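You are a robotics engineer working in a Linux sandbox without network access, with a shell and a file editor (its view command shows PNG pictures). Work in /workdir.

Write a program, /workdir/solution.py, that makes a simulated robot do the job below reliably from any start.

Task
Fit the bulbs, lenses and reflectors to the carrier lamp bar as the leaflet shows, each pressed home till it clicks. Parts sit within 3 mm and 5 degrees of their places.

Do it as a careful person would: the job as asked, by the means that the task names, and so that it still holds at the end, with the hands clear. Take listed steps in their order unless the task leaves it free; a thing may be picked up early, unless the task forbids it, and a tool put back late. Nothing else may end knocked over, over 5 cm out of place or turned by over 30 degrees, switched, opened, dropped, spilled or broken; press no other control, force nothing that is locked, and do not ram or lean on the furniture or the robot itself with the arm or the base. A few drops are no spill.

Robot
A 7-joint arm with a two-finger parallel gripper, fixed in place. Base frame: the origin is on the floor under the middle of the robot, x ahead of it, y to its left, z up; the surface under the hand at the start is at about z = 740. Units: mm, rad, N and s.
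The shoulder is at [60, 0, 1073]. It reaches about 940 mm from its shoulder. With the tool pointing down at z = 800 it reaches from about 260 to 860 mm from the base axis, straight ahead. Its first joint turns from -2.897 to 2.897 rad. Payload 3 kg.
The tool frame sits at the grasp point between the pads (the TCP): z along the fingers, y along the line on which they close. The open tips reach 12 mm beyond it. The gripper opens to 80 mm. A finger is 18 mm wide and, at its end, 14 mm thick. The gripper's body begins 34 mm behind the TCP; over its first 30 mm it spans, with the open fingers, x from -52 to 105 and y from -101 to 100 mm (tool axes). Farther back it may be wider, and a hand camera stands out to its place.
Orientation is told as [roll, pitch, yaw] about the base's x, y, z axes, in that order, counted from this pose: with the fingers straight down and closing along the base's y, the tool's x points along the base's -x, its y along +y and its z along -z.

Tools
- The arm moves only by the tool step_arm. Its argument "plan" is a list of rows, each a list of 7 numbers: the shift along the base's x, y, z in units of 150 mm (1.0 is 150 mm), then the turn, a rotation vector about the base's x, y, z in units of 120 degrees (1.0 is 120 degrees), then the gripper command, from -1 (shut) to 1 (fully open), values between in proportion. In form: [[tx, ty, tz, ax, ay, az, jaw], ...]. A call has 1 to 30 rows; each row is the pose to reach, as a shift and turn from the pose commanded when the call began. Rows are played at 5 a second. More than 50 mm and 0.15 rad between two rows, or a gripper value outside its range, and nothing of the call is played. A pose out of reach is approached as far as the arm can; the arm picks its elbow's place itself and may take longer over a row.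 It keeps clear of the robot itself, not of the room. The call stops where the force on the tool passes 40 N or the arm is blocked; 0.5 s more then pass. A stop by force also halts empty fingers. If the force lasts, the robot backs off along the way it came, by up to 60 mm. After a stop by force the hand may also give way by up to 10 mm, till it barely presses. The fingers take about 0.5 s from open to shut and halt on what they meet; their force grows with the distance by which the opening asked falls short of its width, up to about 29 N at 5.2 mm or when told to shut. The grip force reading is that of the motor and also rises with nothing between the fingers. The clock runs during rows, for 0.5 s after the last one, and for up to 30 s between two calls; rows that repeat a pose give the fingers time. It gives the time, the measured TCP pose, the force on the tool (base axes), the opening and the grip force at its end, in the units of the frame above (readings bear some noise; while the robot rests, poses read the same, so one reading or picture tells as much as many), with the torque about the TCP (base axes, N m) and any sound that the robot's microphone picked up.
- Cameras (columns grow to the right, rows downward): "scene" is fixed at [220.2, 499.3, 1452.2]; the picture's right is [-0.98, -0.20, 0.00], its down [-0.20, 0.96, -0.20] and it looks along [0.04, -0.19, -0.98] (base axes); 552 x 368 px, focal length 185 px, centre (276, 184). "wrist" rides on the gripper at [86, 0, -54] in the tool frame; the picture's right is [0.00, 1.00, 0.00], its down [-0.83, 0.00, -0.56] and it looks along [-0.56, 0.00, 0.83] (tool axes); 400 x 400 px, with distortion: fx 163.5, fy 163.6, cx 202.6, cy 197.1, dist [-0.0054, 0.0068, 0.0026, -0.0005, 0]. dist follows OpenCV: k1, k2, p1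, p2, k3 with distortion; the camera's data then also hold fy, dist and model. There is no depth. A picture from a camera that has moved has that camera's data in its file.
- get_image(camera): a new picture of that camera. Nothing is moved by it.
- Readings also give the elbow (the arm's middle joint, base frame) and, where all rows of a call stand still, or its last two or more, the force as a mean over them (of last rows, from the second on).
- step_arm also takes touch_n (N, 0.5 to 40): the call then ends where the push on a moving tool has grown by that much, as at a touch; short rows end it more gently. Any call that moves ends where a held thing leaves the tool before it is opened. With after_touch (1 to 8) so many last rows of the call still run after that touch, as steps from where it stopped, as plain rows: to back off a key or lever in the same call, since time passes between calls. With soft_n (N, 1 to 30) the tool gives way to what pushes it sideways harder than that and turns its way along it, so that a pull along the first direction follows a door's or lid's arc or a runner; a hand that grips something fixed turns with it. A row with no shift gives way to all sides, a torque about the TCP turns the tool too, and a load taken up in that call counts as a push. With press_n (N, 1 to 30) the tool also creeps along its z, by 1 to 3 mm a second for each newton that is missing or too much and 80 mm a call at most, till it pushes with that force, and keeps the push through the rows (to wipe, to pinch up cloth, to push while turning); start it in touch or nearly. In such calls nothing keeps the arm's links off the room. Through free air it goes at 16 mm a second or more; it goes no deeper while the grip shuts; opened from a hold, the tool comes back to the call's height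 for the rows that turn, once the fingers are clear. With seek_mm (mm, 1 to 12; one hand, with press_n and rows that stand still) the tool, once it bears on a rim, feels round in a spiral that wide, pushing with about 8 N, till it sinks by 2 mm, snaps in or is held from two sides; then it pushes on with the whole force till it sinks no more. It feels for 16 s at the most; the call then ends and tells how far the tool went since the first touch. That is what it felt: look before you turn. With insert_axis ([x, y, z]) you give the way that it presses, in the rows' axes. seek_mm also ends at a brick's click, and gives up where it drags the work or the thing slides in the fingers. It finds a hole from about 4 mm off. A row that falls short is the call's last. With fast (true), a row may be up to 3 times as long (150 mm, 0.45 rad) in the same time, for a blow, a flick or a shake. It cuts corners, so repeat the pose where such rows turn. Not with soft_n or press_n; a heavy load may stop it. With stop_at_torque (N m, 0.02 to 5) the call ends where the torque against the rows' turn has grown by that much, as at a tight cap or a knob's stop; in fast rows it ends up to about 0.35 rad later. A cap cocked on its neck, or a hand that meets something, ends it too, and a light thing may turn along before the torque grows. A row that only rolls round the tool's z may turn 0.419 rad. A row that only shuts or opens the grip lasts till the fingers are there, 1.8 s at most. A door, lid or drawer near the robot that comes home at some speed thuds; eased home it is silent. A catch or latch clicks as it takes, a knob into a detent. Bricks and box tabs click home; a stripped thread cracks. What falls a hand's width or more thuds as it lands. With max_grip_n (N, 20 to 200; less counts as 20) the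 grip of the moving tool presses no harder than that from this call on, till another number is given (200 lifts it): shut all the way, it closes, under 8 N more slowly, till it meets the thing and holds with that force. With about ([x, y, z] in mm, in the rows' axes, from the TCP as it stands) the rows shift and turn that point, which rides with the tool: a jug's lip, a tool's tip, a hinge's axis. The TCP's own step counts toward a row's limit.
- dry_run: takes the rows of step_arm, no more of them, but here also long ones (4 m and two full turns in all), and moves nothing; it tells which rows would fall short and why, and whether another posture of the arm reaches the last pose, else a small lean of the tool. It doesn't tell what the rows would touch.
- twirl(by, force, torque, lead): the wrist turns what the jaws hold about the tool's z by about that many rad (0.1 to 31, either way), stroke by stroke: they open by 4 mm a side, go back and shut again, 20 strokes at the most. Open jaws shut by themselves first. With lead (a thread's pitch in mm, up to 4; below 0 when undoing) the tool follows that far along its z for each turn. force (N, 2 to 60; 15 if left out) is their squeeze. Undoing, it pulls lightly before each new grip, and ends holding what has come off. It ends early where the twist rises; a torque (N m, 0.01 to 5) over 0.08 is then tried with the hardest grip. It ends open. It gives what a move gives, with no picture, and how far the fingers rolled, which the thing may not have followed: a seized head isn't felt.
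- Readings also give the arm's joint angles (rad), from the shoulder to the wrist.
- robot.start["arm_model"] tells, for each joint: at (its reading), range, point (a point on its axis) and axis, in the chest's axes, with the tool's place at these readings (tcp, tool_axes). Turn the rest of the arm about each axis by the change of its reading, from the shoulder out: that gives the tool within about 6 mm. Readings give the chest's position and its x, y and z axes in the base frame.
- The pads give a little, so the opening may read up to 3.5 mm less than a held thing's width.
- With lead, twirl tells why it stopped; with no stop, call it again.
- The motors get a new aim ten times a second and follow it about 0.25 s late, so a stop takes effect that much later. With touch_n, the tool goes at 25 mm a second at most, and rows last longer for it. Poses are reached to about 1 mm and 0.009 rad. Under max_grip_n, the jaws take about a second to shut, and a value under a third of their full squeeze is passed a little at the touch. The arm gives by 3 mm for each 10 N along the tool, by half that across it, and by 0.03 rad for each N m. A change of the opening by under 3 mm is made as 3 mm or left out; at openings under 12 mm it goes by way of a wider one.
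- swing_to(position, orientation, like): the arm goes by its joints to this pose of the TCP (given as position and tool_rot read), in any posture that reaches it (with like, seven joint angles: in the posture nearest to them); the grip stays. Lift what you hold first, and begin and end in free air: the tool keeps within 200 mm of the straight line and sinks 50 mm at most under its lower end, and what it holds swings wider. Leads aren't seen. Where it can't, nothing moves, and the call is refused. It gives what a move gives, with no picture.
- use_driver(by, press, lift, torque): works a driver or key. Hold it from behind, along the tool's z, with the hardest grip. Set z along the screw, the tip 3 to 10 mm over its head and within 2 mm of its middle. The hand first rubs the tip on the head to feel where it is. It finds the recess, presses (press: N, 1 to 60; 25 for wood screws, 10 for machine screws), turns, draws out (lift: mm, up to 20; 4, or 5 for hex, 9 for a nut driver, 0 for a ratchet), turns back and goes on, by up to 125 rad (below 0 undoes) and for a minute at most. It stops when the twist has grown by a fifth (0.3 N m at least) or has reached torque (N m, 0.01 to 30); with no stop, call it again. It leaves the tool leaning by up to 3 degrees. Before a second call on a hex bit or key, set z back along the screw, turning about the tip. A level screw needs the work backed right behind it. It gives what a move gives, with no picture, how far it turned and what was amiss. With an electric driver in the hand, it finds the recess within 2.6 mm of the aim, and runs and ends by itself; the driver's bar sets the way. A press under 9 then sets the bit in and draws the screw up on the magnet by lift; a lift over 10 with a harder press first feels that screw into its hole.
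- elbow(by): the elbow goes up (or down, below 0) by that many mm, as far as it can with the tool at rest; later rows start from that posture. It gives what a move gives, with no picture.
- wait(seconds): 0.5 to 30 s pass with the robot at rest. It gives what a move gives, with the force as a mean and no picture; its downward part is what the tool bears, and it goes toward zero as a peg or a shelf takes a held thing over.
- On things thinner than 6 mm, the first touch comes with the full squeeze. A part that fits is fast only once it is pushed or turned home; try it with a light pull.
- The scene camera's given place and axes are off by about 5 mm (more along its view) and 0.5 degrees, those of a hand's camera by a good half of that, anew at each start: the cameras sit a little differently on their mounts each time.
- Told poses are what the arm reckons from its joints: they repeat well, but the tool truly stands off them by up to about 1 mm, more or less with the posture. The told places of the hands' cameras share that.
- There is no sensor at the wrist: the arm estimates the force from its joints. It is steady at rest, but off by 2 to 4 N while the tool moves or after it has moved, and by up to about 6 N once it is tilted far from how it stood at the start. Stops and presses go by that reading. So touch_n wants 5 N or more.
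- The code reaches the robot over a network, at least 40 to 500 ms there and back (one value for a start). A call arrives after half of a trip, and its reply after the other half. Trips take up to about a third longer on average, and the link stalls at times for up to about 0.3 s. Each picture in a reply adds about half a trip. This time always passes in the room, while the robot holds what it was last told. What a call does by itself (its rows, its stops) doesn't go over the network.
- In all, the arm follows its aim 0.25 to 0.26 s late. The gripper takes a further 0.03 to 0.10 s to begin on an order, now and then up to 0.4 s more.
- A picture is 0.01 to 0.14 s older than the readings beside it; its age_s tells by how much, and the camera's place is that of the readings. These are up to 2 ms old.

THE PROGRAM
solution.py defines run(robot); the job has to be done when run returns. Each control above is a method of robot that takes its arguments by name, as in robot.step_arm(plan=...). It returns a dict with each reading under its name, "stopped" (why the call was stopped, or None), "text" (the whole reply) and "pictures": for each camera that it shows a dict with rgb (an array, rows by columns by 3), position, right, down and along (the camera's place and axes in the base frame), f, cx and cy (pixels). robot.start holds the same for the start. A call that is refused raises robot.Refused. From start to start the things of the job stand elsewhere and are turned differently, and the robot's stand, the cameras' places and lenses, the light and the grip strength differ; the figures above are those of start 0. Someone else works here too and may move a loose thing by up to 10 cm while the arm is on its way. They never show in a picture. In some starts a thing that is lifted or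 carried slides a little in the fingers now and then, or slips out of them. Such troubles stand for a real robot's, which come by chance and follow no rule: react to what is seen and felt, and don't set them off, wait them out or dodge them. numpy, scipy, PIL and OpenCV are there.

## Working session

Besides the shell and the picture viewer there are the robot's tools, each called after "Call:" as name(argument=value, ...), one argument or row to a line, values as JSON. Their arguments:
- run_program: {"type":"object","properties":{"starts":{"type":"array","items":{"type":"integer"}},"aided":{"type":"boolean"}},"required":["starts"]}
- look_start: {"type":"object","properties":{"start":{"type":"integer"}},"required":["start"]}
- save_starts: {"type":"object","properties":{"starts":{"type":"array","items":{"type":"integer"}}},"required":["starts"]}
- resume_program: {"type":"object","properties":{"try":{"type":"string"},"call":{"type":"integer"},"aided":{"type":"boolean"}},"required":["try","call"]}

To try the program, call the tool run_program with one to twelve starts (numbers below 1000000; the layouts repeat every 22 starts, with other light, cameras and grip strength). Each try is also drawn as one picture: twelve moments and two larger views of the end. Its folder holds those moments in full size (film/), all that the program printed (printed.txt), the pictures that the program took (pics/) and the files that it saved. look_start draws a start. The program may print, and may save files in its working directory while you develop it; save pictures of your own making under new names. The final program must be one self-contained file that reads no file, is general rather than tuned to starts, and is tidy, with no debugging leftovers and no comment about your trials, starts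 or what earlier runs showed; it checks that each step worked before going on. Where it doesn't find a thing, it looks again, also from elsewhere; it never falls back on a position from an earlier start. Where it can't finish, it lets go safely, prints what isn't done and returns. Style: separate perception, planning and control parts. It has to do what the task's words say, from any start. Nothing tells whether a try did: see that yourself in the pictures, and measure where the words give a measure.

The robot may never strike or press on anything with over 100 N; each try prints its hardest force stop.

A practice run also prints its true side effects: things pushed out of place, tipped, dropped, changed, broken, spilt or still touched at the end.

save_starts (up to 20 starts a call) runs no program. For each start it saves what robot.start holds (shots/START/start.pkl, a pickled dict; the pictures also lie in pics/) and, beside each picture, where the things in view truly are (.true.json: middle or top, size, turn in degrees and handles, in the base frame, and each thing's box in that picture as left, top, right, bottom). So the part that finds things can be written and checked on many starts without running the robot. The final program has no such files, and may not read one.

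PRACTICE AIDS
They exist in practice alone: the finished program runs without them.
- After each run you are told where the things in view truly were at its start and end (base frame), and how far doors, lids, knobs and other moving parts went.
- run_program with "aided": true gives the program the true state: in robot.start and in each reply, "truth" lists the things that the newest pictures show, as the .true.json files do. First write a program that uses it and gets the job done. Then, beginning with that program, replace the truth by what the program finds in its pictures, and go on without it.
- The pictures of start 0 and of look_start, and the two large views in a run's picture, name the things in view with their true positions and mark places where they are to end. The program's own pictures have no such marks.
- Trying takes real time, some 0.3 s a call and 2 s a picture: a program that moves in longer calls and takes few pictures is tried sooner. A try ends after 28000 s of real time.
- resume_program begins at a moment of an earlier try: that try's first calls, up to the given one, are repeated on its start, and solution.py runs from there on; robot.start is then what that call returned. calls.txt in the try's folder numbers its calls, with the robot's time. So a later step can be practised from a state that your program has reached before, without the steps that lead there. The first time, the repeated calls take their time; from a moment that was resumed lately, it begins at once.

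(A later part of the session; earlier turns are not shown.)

```bash
cd /workdir && cat src/c_planning.py
```

```text
# ======================================================================================
# Planning
# ======================================================================================

class Kinematics:
    """The arm's model; every method takes many postures at once."""

    def __init__(self, start):
        model = start["arm_model"]
        chest = Pose(np.array(start["chest position"], float), np.array(start["chest axes"], float).T)
        self.at = np.array(model["at"], float)
        self.low, self.high = np.array(model["range"], float).T
        self.low[3] = max(self.low[3], 0.45)    # with a straighter elbow the reach shrinks again
        self.points = chest(model["point"])
        axes = np.array(model["axis"], float) @ chest.R.T
        self.axes = axes / np.linalg.norm(axes, axis=1)[:, None]
        self.tool = chest @ Pose(np.array(model["tcp"], float), turn(turn_of(np.array(model["tool_axes"], float).T)))
        self.shoulder = self.points[0]

    def forward(self, joints):
        """The tool's places and axes, and each joint's point and axis."""
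        R, shift = np.tile(np.eye(3), (len(joints), 1, 1)), np.zeros((len(joints), 3))
        points, axes = np.empty((2, len(joints), 7, 3))
        for j in range(7):
            points[:, j], axes[:, j] = R @ self.points[j] + shift, R @ self.axes[j]
            angle, cross = (joints[:, j] - self.at[j])[:, None, None], np.cross(np.eye(3), self.axes[j])
            R = R @ (np.eye(3) + np.sin(angle) * cross + (1 - np.cos(angle)) * (cross @ cross))
            shift = points[:, j] - R @ self.points[j]
        return R @ self.tool.p + shift, R @ self.tool.R, points, axes

    def pose(self, joints):
        p, R, _, _ = self.forward(joints[None])
        return Pose(p[0], R[0])

    def solve(self, p, R, seeds, rounds=40):
        """Postures near the seeds, drawn away from the joints' ends, and whether each reaches its pose."""
        joints = seeds.copy()
        middle, half = (self.low + self.high) / 2, (self.high - self.low) / 2
        for k in range(rounds):
            at, facing, points, axes = self.forward(joints)
            miss = np.c_[(p - at) / 300, turn_of(R @ facing.transpose(0, 2, 1))]
            slopes = np.concatenate([np.cross(axes, at[:, None] - points) / 300, axes], axis=2)
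            inverse = slopes @ np.linalg.inv(slopes.transpose(0, 2, 1) @ slopes + 1e-3 * np.eye(6))
            spread = (joints - middle) / half
            ease = -0.15 * (3 * spread ** 7 + spread * [0, 0, 1.5, 0, 0.1, 0, 0]) * (k < rounds - 8)
            step = ease + (inverse @ (miss - (ease[:, None] @ slopes)[:, 0])[..., None])[..., 0]
            step /= np.maximum(1, abs(step).max(1) / 0.35)[:, None]
            joints = np.clip(joints + step, self.low + 0.1, self.high - 0.1)
        return joints, np.linalg.norm(miss, axis=1) < 0.003

    def seeds(self, p, R, wrist):
        """First guesses with the elbow up and the wrist's two bending joints as given."""
        joints = np.tile([0.0, 0.7, 0.0, 1.9, *wrist, 0.0], (len(p), 1))
        joints[:, 0] = np.arctan2(p[:, 1] - self.shoulder[1], p[:, 0] - self.shoulder[0])
        left = self.forward(joints)[1].transpose(0, 2, 1) @ R
        middle = (self.low[6] + self.high[6]) / 2
        joints[:, 6] = middle + wrap(np.arctan2(left[:, 1, 0] - left[:, 0, 1], left[:, 0, 0] + left[:, 1, 1]) - middle)
        return joints

    def strain(self, joints):
        """A cost for postures near the joints' ends, with the elbow swung out or the wrist turned over."""
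        margin = np.minimum(joints - self.low, self.high - joints)
        return 12 * np.square(np.maximum(0.45 - margin, 0)).sum(1) + 0.4 * abs(joints[:, 2]) + 0.1 * abs(joints[:, 4])


def box_skin(low, high, spacing=7.0):
    """Points on the faces of a box."""
    lines = [np.linspace(a, b, int(np.ceil((b - a) / spacing)) + 1) for a, b in zip(low, high)]
    points = np.array(list(itertools.product(*lines)))
    return points[np.any(np.isclose(points, low) | np.isclose(points, high), axis=1)]


BODY_SKIN = np.vstack([box_skin(*box) for box in BODY_BOXES])
FINGER_SKIN = np.vstack([box_skin(*box, 5.0) for box in finger_boxes(0.0)])


def finger_skin(opening):
    half = len(FINGER_SKIN) // 2
    return FINGER_SKIN + np.repeat([[0, -opening / 2, 0], [0, opening / 2, 0]], half, axis=0)


def clearance(points, solids, limit=30.0):
    """The least distance from the points to the solids, up to the limit."""
    low, high = points.min(0), points.max(0)
    least = limit
    for solid in solids:
        if np.linalg.norm(solid.middle - np.clip(solid.middle, low, high)) < solid.radius + limit:
            least = min(least, float((solid.normals @ points.T - solid.offsets[:, None]).max(0).min()))
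    return least


@dataclass(frozen=True, eq=False)
class Load:
    """A part in the hand."""
    kind: Kind
    pose: Pose      # in the tool frame
    width: float    # between the pads

    def skin(self):
        half = np.array(self.kind.size) / 2
        return self.pose(box_skin(-half, half, 10.0))


@dataclass(frozen=True, eq=False)
class Reach:
    """A pose of the hand for some work, and the way to it: down from a hover pose."""
    pose: Pose
    opening: float
    cost: float
    load: Load = None           # what the hand will hold, or holds
    hover: Pose = None
    posture: np.ndarray = None  # at the hover pose


class Planner:
    """Chooses grasps, views and routes that the arm reaches without touching anything."""

    GAP = 3.0           # least distance from the hand to a thing
    CRUISE = 64.0       # least height over the table on the way, so that a lens passes under

    def __init__(self, kinematics, scene):
        self.kinematics, self.scene = kinematics, scene

    # ---- Clearance and reach ----

    def room(self, pose, opening, solids):
        """The hand's clearance at work; the fingertips alone may come close to what lies under them."""
        body, fingers = pose(BODY_SKIN), pose(finger_skin(opening))
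        if fingers[:, 2].min() < self.scene.table + 0.9 or body[:, 2].min() < self.scene.table + 4:
            return -1.0
        return min(clearance(body, solids, 14.0), clearance(fingers + 2.5 * UP, solids, 14.0))

    def arm_room(self, joints):
        """The clearance of wrist and forearm from the leaflet and from things as high as a fitted lens."""
        p, R, points, _ = self.kinematics.forward(joints)
        balls = [(p - R[:, :, 2] * back, radius) for back, radius in ((130, 50), (180, 55), (240, 58))]
        balls += [(points[:, 4] + t * (points[:, 3] - points[:, 4]), radius)
                  for t, radius in ((0, 70), (0.25, 90), (0.6, 75), (1, 80))]
        room = np.min([middle[:, 2] - radius - self.scene.table - 55 for middle, radius in balls], axis=0)
        for solid, (middle, radius) in itertools.product(self.scene.leaflet_solids(), balls):
            room = np.minimum(room, solid.distance(middle) - radius)
        return room

    def hover_over(self, pose, skin):
        """The lowest pose straight above from which the hand can travel."""
        points, solids = pose(skin), self.scene.solids()
        rise = max(0.0, self.scene.table + self.CRUISE + 4 - points[:, 2].min())
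        while rise < 160 and clearance(points + rise * UP, solids) < 18:
            rise += 8
        return pose.shifted(rise * UP)

    def hand_skin(self, opening, load=None):
        return np.vstack([BODY_SKIN, finger_skin(opening)] + ([load.skin()] if load else []))

    def postures(self, poses, now):
        """For each pose the best posture and its cost, which is infinite where there is none."""
        p, R = np.array([pose.p for pose in poses]), np.array([pose.R for pose in poses])
        seeds = [self.kinematics.seeds(p, R, wrist) for wrist in ((0, 0.8), (1.7, 0.7), (-1.7, 0.7), (0, -0.3))]
        seeds.append(np.tile(now, (len(p), 1)))
        joints, reached = self.kinematics.solve(np.tile(p, (len(seeds), 1)), np.tile(R, (len(seeds), 1, 1)), np.vstack(seeds))
        cost = self.kinematics.strain(joints) + 0.25 * np.linalg.norm(joints - now, axis=1)
        cost = np.where(reached & (self.arm_room(joints) > 5), cost, np.inf).reshape(len(seeds), -1)
        return joints.reshape(len(seeds), -1, 7)[cost.argmin(0), np.arange(len(p))], cost.min(0)

    def choose(self, options, now, solids, accept=None, batch=40):
        """The best of these reaches that is clear and within reach, with its hover pose; or None."""
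        clear = (replace(option, cost=option.cost + 0.15 * (14 - room))
                 for option in sorted(options, key=lambda option: option.cost)
                 if (room := self.room(option.pose, option.opening, solids)) >= self.GAP)
        while some := list(itertools.islice(clear, batch)):
            joints, costs = self.postures([option.pose for option in some], now)
            for i in np.argsort(costs + [option.cost for option in some])[:np.isfinite(costs).sum()]:
                hover = self.hover_over(some[i].pose, self.hand_skin(some[i].opening, some[i].load))
                posture, reached = self.kinematics.solve(hover.p[None], hover.R[None], joints[i][None], 16)
                reach = replace(some[i], hover=hover, posture=posture[0])
                if reached[0] and (accept is None or accept(reach)):
                    return reach
        return None

    # ---- Routes ----

    def route(self, start, goal, opening, load):
        """Postures to swing through from start to goal, or None."""
        skin, solids = self.hand_skin(opening, load)[::2], self.scene.solids()

        def rooms(joints):
            p, R, _, _ = self.kinematics.forward(joints)
            clouds = [skin @ facing.T + at for at, facing in zip(p, R)]
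            return np.minimum(self.arm_room(joints) + 10, [
                min(clearance(cloud, solids), cloud[:, 2].min() - self.scene.table - self.CRUISE + 15) for cloud in clouds])

        def passable(a, b):
            joints = np.linspace(a, b, int(abs(b - a).max() / 0.05) + 3)
            p = self.kinematics.forward(joints)[0]
            strays = np.linalg.norm(p - np.linspace(p[0], p[-1], len(p)), axis=1).max()
            sinks = min(p[0, 2], p[-1, 2]) - p[:, 2].min()
            return strays < 130 and sinks < 35 and rooms(joints).min() >= need

        def between(a, b, depth):
            if passable(a, b):
                return [b]
            if depth == 0:
                return None
            ends = self.kinematics.forward(np.array([a, b]))[0] - self.kinematics.shoulder
            middle = (a + b) / 2
            azimuth = bearing(ends[0]) + wrap(bearing(ends[1]) - bearing(ends[0])) / 2
            radius, height = np.hypot(ends[:, 0], ends[:, 1]).mean(), ends[:, 2].max()
            places = np.array([self.kinematics.shoulder + max(radius - pull, 420) * heading(azimuth) + (height + rise) * UP
                               for rise, pull in ((15, 0), (50, 30), (100, 70), (170, 140))])
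            vias, _ = self.kinematics.solve(places, self.kinematics.pose(middle).R[None], np.tile(middle, (len(places), 1)), 20)
            for via in vias[rooms(vias) >= need]:
                first = between(a, via, depth - 1)
                second = first and between(via, b, depth - 1)
                if second:
                    return first + second
            return None

        need = min(13.0, rooms(np.array([start, goal])).min() - 3)
        return next(filter(None, (between(start, goal, depth) for depth in range(4))), None)

    # ---- Views ----

    def outward(self, point):
        return bearing(point - self.kinematics.shoulder)

    def view(self, options, now):
        """The best of these (camera place, tool axes, cost) as a reach, or None."""
        skin, solids = self.hand_skin(80.0), self.scene.solids()

        def free(pose):
            points = pose(skin)
            return clearance(points, solids) > 20 and points[:, 2].min() > self.scene.table + self.CRUISE + 4

        reaches = [Reach(Pose(eye - R @ CAMERA_AT, R), 80.0, cost) for eye, R, cost in options]
        return self.choose(reaches, now, solids, accept=lambda reach: free(reach.pose))

    def view_from_above(self, point, now, height=165.0):
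        """A view of this place, from as nearly straight above as the arm can."""
        out, options = self.outward(point), []
        for back, higher, swing, tip in itertools.product((0, 50, 110, 190), (0, 60), range(-150, 151, 30), (20, 8)):
            eye = np.array([*point[:2], self.scene.table + height + higher]) - back * heading(out)
            slant = np.arctan2(back, height + higher)
            pitch = deg(tip + 8) - slant * np.cos(deg(swing))
            R = hand_axes(out + deg(swing), pitch, -slant * np.sin(deg(swing)) * 0.5)
            options.append((eye, R, back / 25 + higher / 40 + abs(swing) / 400))
        return self.view(options, now)

    def view_at(self, point, yaw, pitch, distance, now):
        """A view with this place in the middle of the picture, from about this direction."""
        options = []
        for swing, tip, farther in itertools.product((0, -15, 15, -30, 30), (0, -8, 8, -16), (0, 40, 90)):
            R = hand_axes(yaw + deg(swing), pitch + deg(tip))
            options.append((point - R @ CAMERA_ALONG * (distance + farther), R, abs(swing) / 8 + abs(tip) / 4 + farther / 20))
        return self.view(options, now)

    # ---- Grasps ----

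    def grasp(self, part, facing, along, height, width, cost, play):
        """A grasp with the TCP so far along the part and so high, or as low as the fingertips allow."""
        depth = -(FINGER_SKIN @ facing[2]).min()
        pose = Pose(np.array([*part.pose([along, 0, 0])[:2], self.scene.table + max(height, depth + 1.5)]), facing)
        # The closing pads turn the part square to them.
        squared = about_z(wrap(bearing(facing[:, 1]) - part.pose.yaw, np.pi / 2)) @ part.pose.R
        held = Pose(part.pose([along, 0, 0]) - along * squared[:, 0], squared)
        return Reach(pose, min(80.0, width + play), cost, Load(part.kind, pose.inverse() @ held, width))

    def fitting_grasps(self, part):
        """Grasps from which the part can be fitted."""
        kind, yaw = part.kind, part.pose.yaw
        if kind.family == "bulb":
            # The hand leans over the glass, so that a quarter turn stands the bulb on its stem.
            along = (kind.shell[:, 0].min() + kind.shell[:, 0].max()) / 2 + 1
            return [self.grasp(part, hand_axes(yaw, deg(pitch)), along, kind.size[2] / 2 + 7, kind.size[1],
                               abs(pitch - 49) / 6 + (18 - play) / 8, play)
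                    for pitch, play in itertools.product((49, 45, 41), (18, 11))]
        if kind.family == "lens":
            return [self.grasp(part, hand_axes(yaw + swing, deg(pitch)), 0, height, kind.size[1],
                               abs(pitch) / 10 + (height - 36) / 20 + (24 - play) / 10, play)
                    for swing, pitch, height, play in itertools.product((0, np.pi), (0, -12, 12), (36, 45), (24, 12))]
        return [self.grasp(part, hand_axes(deg(swing)), 0, 13.5, kind.size[1], (20 - play) / 10, play)
                for swing, play in itertools.product(range(0, 360, 15), (20, 10))]

    def moving_grasps(self, part):
        """Grasps that serve to lay the part elsewhere."""
        kind, yaw = part.kind, part.pose.yaw
        length, width, height = kind.size
        pitches = (0, -10, 10, -20, 20, -30, 30, 40, 48)
        if kind.family == "reflector":
            return [self.grasp(part, hand_axes(deg(swing), deg(pitch)), 0, 0, width, abs(pitch) / 20, 14)
                    for swing, pitch in itertools.product(range(0, 360, 15), pitches)]
        if kind.family == "bulb":
            ways = [(swing + askew, 5, width, abs(askew) / 12, play + abs(askew) * 0.4)
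                    for swing in (0, 180) for askew in (0, -20, 20) for play in (14, 9)]
            ways += [(swing, 0, length, 4.0, play) for swing in (90, 270) for play in (12, 8)]
            heights = (0, height / 2 + 8)
        else:
            inset = length / 2 - 18
            ways = [(swing + askew, along, width, abs(askew) / 8 + abs(along) / 30, 26 if askew else 18)
                    for swing in ((0, 90, 180, 270) if length == width else (0, 180))
                    for askew in (0, -20, 20) for along in ((0,) if length == width else (0, -inset, inset))]
            heights = (36, 44)
        return [self.grasp(part, hand_axes(yaw + deg(swing), deg(pitch)), along, z, span,
                           cost + abs(pitch) / 20 + z / 40 - play / 30, play)
                for (swing, along, span, cost, play), pitch, z in itertools.product(ways, pitches, heights)]

    def pick(self, part, grasps, now, without=(), accept=None):
        """The best of these grasps, or None."""
        def spares_part(grasp):
            return clearance(grasp.pose(BODY_SKIN), [part.solid()]) > 2 and (accept is None or accept(grasp))
        return self.choose(grasps, now, self.scene.solids(without=(part, *without)), spares_part)

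    # ---- Placings ----

    def fitting(self, load, side, now, without=()):
        """The reach that puts a held part in its place on the bar, or None."""
        place = self.scene.place(load.kind, side)
        swings = (0, 180) if load.kind.family == "lens" else range(0, 360, 10)
        options = [Reach(Pose(place.p, about_z(deg(swing)) @ place.R) @ load.pose.inverse(), load.width + 8, 0.0, load)
                   for swing in swings]
        return self.choose(options, now, self.scene.solids(without))

    def laying(self, load, now, near, avoid=None, without=()):
        """The reach that lays a held part on a free spot from which it can be fitted, or None.

        With avoid, the part is cleared away instead: well off that place and off the bar.
        """
        kind, solids = load.kind, self.scene.solids(without)
        plan, inside = self.scene.top
        spots = plan.points[::2, ::2][inside[::2, ::2] > kind.size[0] / 2 + 30] + kind.size[2] / 2 * UP
        radius = np.hypot(*(spots - self.kinematics.shoulder)[:, :2].T)
        free = np.min([solid.distance(spots) for solid in solids], axis=0) - kind.size[0] / 2
        cost = np.linalg.norm(spots - near, axis=1) / 150 + abs(radius - 580) / 120 - np.minimum(free, 70) / 25
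        usable = (free > 18) & (radius > 400) & (radius < 740)
        if avoid is not None:
            usable &= (np.linalg.norm(spots - avoid, axis=1) > 190) & (self.scene.bar_solids()[0].distance(spots) > 90)
        parts = {}
        for i in np.flatnonzero(usable)[np.argsort(cost[usable])[:150]]:
            for swing in range(-135, 136, 45):
                part = Part(kind, Pose(spots[i], about_z(self.outward(spots[i]) + deg(swing))))
                parts[Reach(part.pose @ load.pose.inverse(), load.width + 12, cost[i], load)] = part

        def handy(part):
            grasp = self.fitting_grasps(part)[0]
            return self.room(grasp.pose, grasp.opening, solids) > 10

        def ready(reach):
            part = Part(kind, reach.pose @ load.pose)
            return avoid is not None or self.pick(part, self.fitting_grasps(part), reach.posture, without) is not None

        options = [reach for reach, part in parts.items() if kind.family != "bulb" or handy(part)]
        return self.choose(options, now, solids, ready)

    def dragging(self, part, now):
        """The reach that sets the shut fingertips on a far lens, and the shift that brings it nearer; or None."""
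        solids, out = self.scene.solids(without=(part,)), self.outward(part.pose.p)
        half = np.array(part.kind.size) / 2
        skin = part.pose(box_skin(-half, half, 10.0))

        def free_run(direction):
            blocked = (run for run in range(10, 130, 10) if clearance(skin + run * direction, solids) < 4)
            return next(blocked, 130) - 10

        shifts = [free_run(way) * way for way in (-heading(out + deg(swing)) for swing in range(-60, 61, 15))]
        shift = min(shifts, key=lambda shift: flat_distance(part.pose.p + shift, self.kinematics.shoulder))
        options = []
        for swing, pitch, beyond in itertools.product(range(0, 360, 15), (-45, -35, -25, 25, 35, 45), (10, 0, -10)):
            facing = hand_axes(out + deg(swing), deg(pitch))
            tip = facing @ [np.copysign(FINGER_HALF_WIDTH, -pitch), 0, FINGER_TIP]
            spot = part.pose.p + half[2] * UP + beyond * heading(out)
            if all(self.room(Pose(spot - tip + t * shift, facing), 0.0, solids) >= self.GAP for t in (0.5, 1.0)):
                options.append(Reach(Pose(spot - tip, facing), 0.0, abs(pitch) / 30 - beyond / 10))
        reach = self.choose(options, now, solids) if np.linalg.norm(shift) >= 20 else None
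        return reach and (reach, shift)
```

```bash
cd /workdir && cat src/d_control.py src/e_job.py
```

```text
# ======================================================================================
# Control
# ======================================================================================

class Trouble(Exception):
    """A move did not go as planned."""


class Arm:
    """The robot's calls and its latest readings."""

    def __init__(self, robot):
        self.robot = robot
        self.opening = 80.0     # as asked
        self.clicks = 0
        self._read(robot.start)

    def _read(self, reply):
        facing = Rotation.from_euler("xyz", reply["tool_rot"]).as_matrix() @ FINGERS_DOWN
        self.pose = Pose(np.array(reply["position"], float), facing)
        self.joints = np.array(reply["joint angles"], float)
        self.force = np.array(reply["wrist_force"], float)
        self.width = float(reply["gripper_width"])
        self.stopped = reply.get("stopped")
        self.clicks += any(sound in str(reply.get("heard", "")) for sound in ("snap", "click"))
        return reply

    def shift(self, vector, rotation=np.zeros(3), step=30.0, rest=0, **options):
        """Move along a straight line, with rest rows at its end."""
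        count = max(1, int(np.ceil(max(np.linalg.norm(vector) / step, np.linalg.norm(rotation) / 0.12))))
        stride = np.r_[np.asarray(vector) / 150, np.asarray(rotation) / deg(120)] / count
        jaw = float(np.clip(self.opening / 40 - 1, -1, 1))
        while count > 0:
            rows = [[*(k * stride).tolist(), jaw] for k in range(1, min(count, 30 - rest) + 1)]
            count -= len(rows)
            self._read(self.robot.step_arm(plan=rows + rows[-1:] * (rest if count == 0 else 0), **options))
            if self.stopped:
                return

    def line(self, goal, **options):
        """Go straight to a pose; as the move is reckoned from the readings, it also trims a remaining error."""
        self.shift(goal.p - self.pose.p, turn_of(goal.R @ self.pose.R.T), **options)

    def swing(self, pose, posture):
        """Go by the joints; False if the robot refuses."""
        angles = Rotation.from_matrix(pose.R @ FINGERS_DOWN).as_euler("xyz")
        try:
            self._read(self.robot.swing_to(position=pose.p.tolist(), orientation=angles.tolist(), like=posture.tolist()))
        except self.robot.Refused:
            return False
        return True

    def jaws(self, opening):
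        if opening != self.opening:
            self.opening = opening
            self.shift(np.zeros(3), rest=1)

    def picture(self):
        self._read(self.robot.wait(seconds=0.5))
        return View(self.robot.get_image(camera="wrist")["pictures"]["wrist"], self.pose, self.width)


class Hand:
    """Guarded moves and skills; each checks its outcome and raises Trouble if that is wrong."""

    FIRM = 33.0     # the hardest push on a part, N
    GIVE = 0.25     # how far the arm gives, mm per N

    def __init__(self, arm, planner):
        self.arm, self.planner, self.scene = arm, planner, planner.scene
        self.load = None

    # ---- Moving about ----

    def holds(self):
        return self.load is not None and -4.5 < self.arm.width - self.load.width < 2.5

    def check_load(self):
        if self.load is not None and not self.holds():
            name, self.load = self.load.kind.name, None
            raise Trouble(f"the {name} is not between the fingers")

    def travel(self, reach):
        """Swing to the hover pose of a reach."""
        arm, kinematics = self.arm, self.planner.kinematics
        route = self.planner.route(arm.joints, reach.posture, max(arm.width, arm.opening), self.load)
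        if route is None:
            raise Trouble("no free way for the arm")
        for posture in route:
            if not arm.swing(kinematics.pose(posture), posture):
                for between in np.linspace(arm.joints, posture, 5)[1:]:
                    if not arm.swing(kinematics.pose(between), between):
                        arm.line(kinematics.pose(between))
                    if arm.stopped:
                        break
            self.check_load()
            if arm.stopped or np.linalg.norm(arm.pose.p - kinematics.pose(posture).p) > 15:
                raise Trouble("the arm was held up on its way")

    def lower(self, goal, step=5.0, touch=7.0):
        """Go down to a pose until something is touched; gives the height that is left."""
        idle = self.arm.force
        for _ in range(3):
            self.arm.line(goal, step=step, touch_n=touch)
            self.check_load()
            if not self.arm.stopped or np.linalg.norm(self.arm.force - idle) > 0.6 * touch:
                break
        return float(self.arm.pose.p[2] - goal.p[2])

    def lower_freely(self, goal):
        """Go down to a pose that should be clear, and settle there."""
        if self.lower(goal) > 2.5 or np.linalg.norm(self.arm.pose.p - goal.p) > 6:
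            raise Trouble("the hand met something on its way down")
        self.arm.line(goal, rest=1)

    def rise(self):
        """Go straight up until the hand is free to travel."""
        skin = self.planner.hand_skin(self.arm.width, self.load)
        rise = self.planner.hover_over(self.arm.pose, skin).p - self.arm.pose.p
        if rise[2] > 2:
            self.arm.shift(rise + 2 * UP, step=14.0)
        self.check_load()

    def look(self, reach):
        self.travel(reach)
        self.arm.jaws(80.0)
        return self.arm.picture().mount(self.scene.mount)

    # ---- Taking and laying down ----

    def take(self, part, grasp):
        """Grip a part and lift it. It is looked at once more from just above, as it may have been moved."""
        arm = self.arm
        self.travel(grasp)
        arm.jaws(grasp.opening)
        view = arm.picture().mount(self.scene.mount)
        seen = fit_part(view, part.kind, part.pose, ~view.free)
        if seen.quality < 0.6 or flat_distance(seen.pose.p, part.pose.p) > 6 or abs(wrap(seen.pose.yaw - part.pose.yaw)) > deg(20):
            part.quality = 0.0
            raise Trouble(f"the {part.kind.name} is not where it was")
        goal = grasp.pose
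        if part.kind.family == "bulb" and seen.quality > SURE:
            goal = goal.shifted(seen.pose.p - part.pose.p)
        self.lower_freely(goal.shifted(3 * UP))
        self.lower(goal, step=1.5, touch=5.0)
        arm.jaws(0.0)
        held = grasp.load.pose.shifted((goal.p - arm.pose.p) @ arm.pose.R * [1, 0, 1])
        self.load = replace(grasp.load, pose=held)
        part.quality = 0.0
        self.check_load()
        self.scene.loose.remove(part)
        self.rise()

    def let_go(self, play):
        """Open the fingers by this much and go up."""
        self.arm.jaws(min(80.0, self.arm.width + play))
        self.load = None
        self.rise()

    def lay(self, reach):
        """Lay the held part on the table."""
        self.travel(reach)
        self.lower(reach.pose.shifted(5 * UP))
        self.lower(reach.pose, step=1.5, touch=5.0)
        self.scene.loose.append(Part(self.load.kind, reach.pose @ self.load.pose))
        self.let_go(13.0)

    def drag(self, part, reach, shift):
        """Press lightly on a lens and draw it over the table."""
        arm = self.arm
        self.travel(reach)
        arm.jaws(0.0)
        arm.line(reach.pose.shifted(10 * UP), step=5.0, touch_n=7.0)
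        idle = arm.force
        part.quality = 0.0
        if not 3 < self.lower(reach.pose.shifted(-8 * UP), step=1.0, touch=5.0) < 13:
            raise Trouble(f"the top of the {part.kind.name} was not felt")
        arm.shift((arm.force[2] - idle[2] - 7.0) * self.GIVE * UP)
        arm.shift(shift, step=5.0, touch_n=20.0)
        part.pose = part.pose.shifted(shift)
        self.rise()

    # ---- Fitting ----

    def push(self, idle):
        """Push down, harder step by step and giving way sideways, until it clicks or the push is firm."""
        arm, clicks = self.arm, self.arm.clicks
        for _ in range(14):
            load = arm.force - idle
            if arm.clicks > clicks or load[2] > self.FIRM - 2:
                break
            sideways = np.clip(0.1 * load * [1, 1, 0], -1, 1)
            arm.shift(sideways - min(2.0, (self.FIRM - load[2]) * self.GIVE) * UP, rest=1)

    def ease_off(self, idle):
        self.arm.shift((self.arm.force - idle) * [0.12, 0.12, self.GIVE], rest=1)

    def insert(self, seat):
        """Set the held part on its place and push it home; gives (clicked, height left over the seat)."""
        arm, clicks = self.arm, self.arm.clicks
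        self.lower_freely(seat.shifted(13 * UP))
        idle = arm.force
        self.lower(seat.shifted(-1.5 * UP), step=1.5, touch=5.0)
        for width in (4.0, 8.0):
            if arm.clicks == clicks and arm.pose.p[2] - seat.p[2] > 3.2:
                arm.shift(np.zeros(3), rest=2, press_n=14.0, seek_mm=width, insert_axis=[0.0, 0.0, -1.0])
                self.check_load()
        if arm.clicks == clicks and arm.pose.p[2] - seat.p[2] <= 3.2:
            self.push(idle)
        left = float(arm.pose.p[2] - seat.p[2])
        self.ease_off(idle)
        return arm.clicks > clicks, left


# ======================================================================================
# The job
# ======================================================================================

def step_name(kind, side):
    return f"{'left' if side < 0 else 'right'} {kind.name}"


class Job:
    ATTEMPTS = 12   # rounds of looking and handling for each part

    def __init__(self, robot):
        self.start = robot.start
        self.arm, self.kinematics = Arm(robot), Kinematics(robot.start)
        self.scene = self.planner = self.hand = None

    # ---- Getting to know the table ----

    def find_bar(self):
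        """The bar's rough pose, from the first pictures or else from a look round."""
        arm, pictures = self.arm, self.start["pictures"]
        views = [View(pictures["scene"]), View(pictures["wrist"], arm.pose, arm.width)]
        bar = spot_bar(views, TABLE_GUESS, 0.3)
        home = bearing(arm.pose.p - self.kinematics.shoulder)
        for swing in (0, 40, 80, -40, -80):
            if bar is not None:
                break
            azimuth = home + deg(swing)
            place = np.array([*(self.kinematics.shoulder + 450 * heading(azimuth))[:2], TABLE_GUESS + 340])
            arm.swing(Pose(place, hand_axes(azimuth)), np.r_[azimuth, 0, 0, 2.2, 0, 1, 0])
            views.append(arm.picture())
            bar = spot_bar(views, TABLE_GUESS, 0.3)
        if bar is None:
            raise Trouble("the lamp bar is nowhere in sight")
        return bar

    def facing_frame(self):
        """The bar's frame with y pointing away from the robot."""
        bar = self.scene.bar
        return bar if bar.R[:, 1] @ (bar.p - self.kinematics.shoulder) > 0 else Pose(bar.p, bar.R @ about_z(np.pi))

    def overviews(self):
        """Pictures from high over the near side of the table."""
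        frame, shoulder, views = self.facing_frame(), self.kinematics.shoulder * [1, 1, 0], []
        for x in sorted((-360, -120, 120, 360), key=lambda x: x * np.sign(frame.local(self.arm.pose.p)[0]), reverse=True):
            out = frame([x, -110, 0]) * [1, 1, 0] - shoulder
            options = []
            for radius, pitch in itertools.product((1.0, 0.92, 0.84), (4, 12)):
                R = hand_axes(frame.yaw + np.pi / 2 - x / 1440, deg(pitch))
                place = shoulder + out * radius * min(1, 640 / np.linalg.norm(out)) + (self.scene.table + 290) * UP
                options.append((place + R @ CAMERA_AT, R, 30 * (1 - radius) + pitch / 4))
            reach = self.planner.view(options, self.arm.joints)
            if reach is not None:
                views.append(self.hand.look(reach))
        return views

    def bar_views(self):
        """Near pictures of the bar from very different sides, which also show how the camera sits on the hand."""
        frame, views = self.facing_frame(), []
        sense = np.sign(frame.local(self.arm.pose.p)[0]) or 1.0
        for x, swing, pitch, distance in ((200, 0, -28, 230), (120, -80, 5, 190), (0, 0, 30, 190),
                                          (-120, 80, 5, 190), (-200, 0, -28, 230)):
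            reach = self.planner.view_at(frame([sense * x, 0, BAR_TOP]), frame.yaw + deg(90 + sense * swing),
                                         deg(pitch), distance, self.arm.joints)
            if reach is not None:
                views.append(self.hand.look(reach))
        return views

    def survey(self):
        """Find the bar, the leaflet, the blocks and the parts, and calibrate the hand's camera."""
        self.scene = scene = Scene(self.find_bar())
        self.planner = Planner(self.kinematics, scene)
        self.hand = Hand(self.arm, self.planner)
        scene.leaflet = self.facing_frame() @ flat_pose(0, 110, 0, 0), 450.0    # all that it may take up
        views = self.overviews()
        bar = spot_bar(views, scene.table, 0.35, scene.bar)
        if bar is None:
            raise Trouble("the lamp bar is not where it seemed to be")
        scene.bar, scene.mount, _ = fit_bar(views, right_way_round(views, bar), scene.mount, calibrate=True)
        scene.leaflet = spot_leaflet(views, scene) or scene.leaflet
        near = self.bar_views()
        scene.bar, scene.mount, agreeing = fit_bar(views + near, scene.bar, scene.mount, calibrate=True)
        if agreeing < 600:
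            raise Trouble("the lamp bar could not be measured")
        views = [view.mount(scene.mount) for view in views + near]
        scene.leaflet = spot_leaflet(views, scene) or scene.leaflet
        scene.top = spot_table_top(views, scene)
        scene.blocks = spot_blocks(views, scene)
        scene.loose = merge_parts([part for view in views for part in spot_parts(view, scene)])
        for part in [part for part in scene.loose if part.quality < SURE]:
            self.inspect(part)

    def look_down_on(self, point, height=165.0):
        reach = self.planner.view_from_above(point, self.arm.joints, height)
        if reach is None:
            raise Trouble("a place on the table can't be looked at")
        return self.hand.look(reach)

    def inspect(self, part):
        """Measure a part from just above; False if it isn't there."""
        if part not in self.scene.loose:
            return False
        view = self.look_down_on(part.pose.p)
        part.quality = 0.0
        update_parts(view, self.scene)
        if part.quality < SURE:
            self.scene.loose = [other for other in self.scene.loose if other is not part]
            return False
        if part.kind is AMBER_LENS:
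            part.pose = ribs_across(view, part)
        return True

    def search(self, kind, near):
        """Look over the table, beginning near this place, until a loose part of this kind shows."""
        spots = [self.scene.bar([x, y, 0]) for x in range(-450, 451, 180) for y in (-150, 150)]
        for spot in [near] + sorted(spots, key=lambda spot: flat_distance(spot, near)):
            reach = self.planner.view_from_above(spot, self.arm.joints, 240.0)
            if reach is not None:
                update_parts(self.hand.look(reach), self.scene)
            if any(part.kind is kind for part in self.scene.loose):
                return
        raise Trouble(f"no loose {kind.name} is in sight")

    # ---- Handling one part ----

    def choose_part(self, kind, side):
        """The loose part for this place, leaving the one that lies nearer to the other end."""
        if not any(part.kind is kind for part in self.scene.loose):
            self.search(kind, self.arm.pose.p)
        parts = [part for part in self.scene.loose if part.kind is kind]
        return max(parts, key=lambda part: side * self.scene.bar.local(part.pose.p)[0])

    def move_part(self, part, avoid=None):
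        """Lay a part where it is easy to take, or out of the way of the place avoid; False if it can't be gripped."""
        planner = self.planner
        grasp = planner.pick(part, planner.moving_grasps(part), self.arm.joints,
                             accept=lambda grasp: planner.laying(grasp.load, grasp.posture, part.pose.p, avoid, (part,)))
        if grasp is None:
            return False
        self.hand.take(part, grasp)
        self.lay_down(avoid)
        return True

    def lay_down(self, avoid=None):
        reach = self.planner.laying(self.hand.load, self.arm.joints, self.arm.pose.p, avoid)
        if reach is None:
            raise Trouble("no free spot on the table")
        self.hand.lay(reach)

    def clear_away(self, point, helps, keep):
        """Move the loose part near this place without which helps() holds; False if there is none."""
        near = [part for part in self.scene.loose if part is not keep and flat_distance(part.pose.p, point) < 200]
        near.sort(key=lambda part: flat_distance(part.pose.p, point))
        groups = [(part,) for part in near] + list(itertools.combinations(near, 2))
        for part in (part for group in groups if helps(group) for part in group):
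            if not self.inspect(part) or self.move_part(part, avoid=point):
                return True
        return False

    def make_ready(self, part, side):
        """Do one thing that brings a part nearer to being fitted, when it can't be as it lies."""
        planner, place = self.planner, self.scene.place(part.kind, side)
        loads = [grasp.load for grasp in planner.fitting_grasps(part)[:1]]

        def fits(without):
            return any(planner.fitting(load, side, self.arm.joints, (part, *without)) for load in loads)

        def grips(without):
            return planner.pick(part, planner.moving_grasps(part), self.arm.joints, without)

        if not fits(()):
            done = self.clear_away(place.p, fits, part)
        else:
            done = self.move_part(part) or self.clear_away(part.pose.p, grips, part)
            drag = not done and part.kind.family == "lens" and planner.dragging(part, self.arm.joints)
            if drag:
                self.hand.drag(part, *drag)
                done = True
        if not done:
            raise Trouble(f"the hand has no room at the {part.kind.name} or its place")

    def try_to_fit(self, kind, side):
        """One round: look at a part, then fit it or make it ready for that."""
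        planner, hand = self.planner, self.hand
        part = self.choose_part(kind, side)
        if not self.inspect(part) or part.kind is not kind:
            return
        grasp = planner.pick(part, planner.fitting_grasps(part), self.arm.joints,
                             accept=lambda grasp: planner.fitting(grasp.load, side, grasp.posture, (part,)))
        if grasp is None:
            self.make_ready(part, side)
            return
        hand.take(part, grasp)
        reach = planner.fitting(hand.load, side, self.arm.joints)
        if reach is None:
            raise Trouble(f"the place of the {kind.name} is out of reach")
        hand.travel(reach)
        clicked, left = hand.insert(reach.pose)
        if not clicked:
            raise Trouble(f"the {kind.name} stopped {left:.1f} mm over its seat without a click")
        self.scene.fitted.append((kind, side))
        hand.let_go(9.0)

    def recover(self):
        """Get the hand free and empty."""
        hand = self.hand
        if not hand.holds():
            hand.load = None
            self.arm.jaws(max(self.arm.opening, min(80.0, self.arm.width + 10)))
        hand.rise()
        if hand.load is not None:
            self.lay_down()

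    def fit(self, kind, side):
        troubled = False
        for _ in range(self.ATTEMPTS):
            try:
                if troubled:
                    self.recover()
                troubled = False
                self.try_to_fit(kind, side)
            except Trouble as trouble:
                print(f"{step_name(kind, side)}: {trouble}")
                troubled = True
            if (kind, side) in self.scene.fitted:
                return
        raise Trouble(f"the {step_name(kind, side)} could not be fitted")

    def work(self):
        self.survey()
        for kind, side in STEPS:
            self.fit(kind, side)


def run(robot):
    job = Job(robot)
    try:
        job.work()
    except Trouble as trouble:
        print(f"Stopped: {trouble}.")
    open_steps = [step_name(*step) for step in STEPS if job.scene is None or step not in job.scene.fitted]
    print("Not done: " + ", ".join(open_steps) if open_steps else "All parts are fitted and clicked home.")
```

```bash
cd /workdir && cat src/z_dev.py; ls runs runs/013_start2 | head -80
```

```text
# ---- dev only ----
import pickle, time, traceback
_LOG = open('log.txt', 'w', buffering=1)
def _l(*a): print(*a, file=_LOG)
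_r = lambda v, n=1: np.round(np.asarray(v, float), n).tolist()
_STD = {'stopped','text','time_s','position','tool_rot','wrist_force','moment','gripper_width','grasp_force','joint angles','elbow',"joints allow a turn about the tool's z of",'chest position','chest axes','truth','pictures','mean force','stops so far'}
class _Spy:
    def __init__(s, robot): s.r = robot; s.start = robot.start; s.Refused = robot.Refused; s.n = 0; s.job = None; s.t = 0; s.truth = None
    def __getattr__(s, name):
        def call(**kw):
            s.n += 1
            try: d = getattr(s.r, name)(**kw)
            except s.r.Refused as e: _l('  #%d' % s.n, name, 'REFUSED', str(e)[:200]); raise
            if name == 'get_image': d = {**s.last, **d}
            s.last = d; s.t = d['time_s']; ex = {k: v for k, v in d.items() if k not in _STD}
            if name == 'get_image':
                c = dict(d['pictures'][kw['camera']]); c['p'] = np.array(d['position']); c['R'] = Rotation.from_euler('xyz', d['tool_rot']).as_matrix() @ FINGERS_DOWN
                c['truth'] = s.truth = d.get('truth'); c['width'] = d['gripper_width']; j = s.job; c['joints'] = d['joint angles']
                if j and j.scene:
                    sc = j.scene; f = lambda p: (p.p, p.R)
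                    c['scene'] = dict(bar=f(sc.bar), mount=sc.mount, leaflet=sc.leaflet and (f(sc.leaflet[0]), sc.leaflet[1]), blocks=[f(b) for b in sc.blocks], loose=[(p.kind.name, f(p.pose), p.quality, p.detail) for p in sc.loose], fitted=[(k.name, x) for k, x in sc.fitted], load=j.hand and j.hand.load and (j.hand.load.kind.name, f(j.hand.load.pose), j.hand.load.width))
                pickle.dump(c, open('p_%04d.pkl' % s.n, 'wb')); _l('  #%d pic' % s.n)
            elif name != 'wait':
                o = {k: v for k, v in kw.items() if k not in ('plan', 'position', 'orientation', 'like')}
                w = 'by %s' % _r(np.array(kw['plan'][-1][:3]) * 150) if 'plan' in kw else 'dq %.2f' % abs(np.array(d['joint angles']) - kw.get('like', 0)).max()
                _l('  #%d %.0fs' % (s.n, s.t), name[:5], w, o or '', 'p', d['position'], 'F', d['wrist_force'], 'w', d['gripper_width'], 'q', _r(d['joint angles']), (d['stopped'] or '')[:70], ex or '')
            return d
        return call
def _wrap(cls, name, after=None):
    f = getattr(cls, name)
    def g(self, *a, **k):
        _l('>', name, *[(x.kind.name, _r(x.pose.p), round(np.degrees(x.pose.yaw)), 'q%.2f' % x.quality) if isinstance(x, Part) else x.name if isinstance(x, Kind) else ('cost %.1f' % x.cost, _r(x.pose.p), 'z', _r(x.pose.R[:, 2], 2), x.opening) if isinstance(x, Reach) else _r(x.p) if isinstance(x, Pose) else x if isinstance(x, (int, float)) else '' for x in a])
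        try: r = f(self, *a, **k)
        except Trouble as e: _l('! TROUBLE in', name, e, 'call', SPY.n); raise
        if after: after(self, r, *a)
        return r
    setattr(cls, name, g)
def _true(kind, p):
    T = [t for t in SPY.truth or [] if kind.name in t['name']]
    return min(T, key=lambda t: np.linalg.norm(t['centre'] - p)) if T else None
def _insp(job, ok, part):
    t = _true(part.kind, part.pose.p)
    _l('= inspect', ok, part.kind.name, _r(part.pose.p), 'q%.2f' % part.quality, t and ('err', _r(part.pose.p - t['centre']), round(np.degrees(wrap(part.pose.yaw - deg(t['yaw']), np.pi))), t['tilt']))
def _held(tag):
    def f(hand, *a):
        if AIDED and hand.load:
            hand.arm.picture(); p = hand.arm.pose @ hand.load.pose; t = _true(hand.load.kind, p.p)
            _l('= held', tag, hand.load.kind.name, t and (_r((t['centre'] - p.p) @ hand.arm.pose.R), 'world', _r(t['centre'] - p.p), 'tilt', t['tilt']))
    return f
def _surv(job, r):
    sc = job.scene; _l('= survey bar', _r(sc.bar.p), _r(np.degrees(sc.bar.yaw)), 'mount', _r(sc.mount[:3]), 'leaflet', _r(sc.leaflet[0].p, 0), round(sc.leaflet[1]), 'blocks', len(sc.blocks), [(p.kind.name, round(p.quality, 2)) for p in sc.loose])
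for _n in ('move_part', 'make_ready', 'search', 'recover', 'fit', 'clear_away'): _wrap(Job, _n)
_wrap(Job, 'inspect', _insp); _wrap(Job, 'survey', _surv)
_wrap(Hand, 'take', _held('lifted')); _wrap(Hand, 'travel', _held('moved')); _wrap(Hand, 'lay'); _wrap(Hand, 'drag')
_wrap(Hand, 'insert', lambda h, r, *a: _l('= insert', h.load and h.load.kind.name, r, 'off', _r(h.arm.pose.p - a[0].p)))
_init = Job.__init__
def _ji(self, robot): _init(self, robot); robot.job = self
Job.__init__ = _ji
_run = run
def run(robot):
    global SPY, AIDED
    SPY = _Spy(robot); AIDED = robot.start.get('truth') is not None; t = time.process_time()
    try: globals().get('experiment', _run)(SPY)
    except Exception: _l(traceback.format_exc()); print(traceback.format_exc()[-600:])
    print('calls', SPY.n, 'sim %.0f' % SPY.t, 'cpu %.0f' % (time.process_time() - t))
runs:
002_start1
004_start24
005_start2
006_start2
007_start2
008_start2
009_start2
010_start0
010_start1
010_start3
010_start4
010_start5
010_start6
011_start10
011_start11
011_start12
011_start13
011_start14
011_start17
011_start18
011_start4
011_start7
011_start8
012_start13
012_start2
013_start13
013_start2

runs/013_start2:
calls.txt
film
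film.png
log.txt
p_0003.pkl
p_0006.pkl
p_0009.pkl
p_0012.pkl
p_0015.pkl
p_0018.pkl
p_0021.pkl
p_0024.pkl
p_0027.pkl
p_0030.pkl
p_0034.pkl
p_0041.pkl
p_0044.pkl
p_0052.pkl
p_0056.pkl
p_0063.pkl
p_0066.pkl
p_0074.pkl
p_0078.pkl
p_0085.pkl
p_0089.pkl
p_0108.pkl
p_0112.pkl
p_0119.pkl
p_0123.pkl
p_0141.pkl
p_0145.pkl
p_0152.pkl
p_0156.pkl
p_0174.pkl
p_0178.pkl
p_0185.pkl
p_0189.pkl
p_0206.pkl
p_0210.pkl
p_0217.pkl
p_0220.pkl
p_0228.pkl
p_0233.pkl
p_0240.pkl
p_0245.pkl
p_0263.pkl
p_0268.pkl
p_0275.pkl
p_0280.pkl
p_0296.pkl
```

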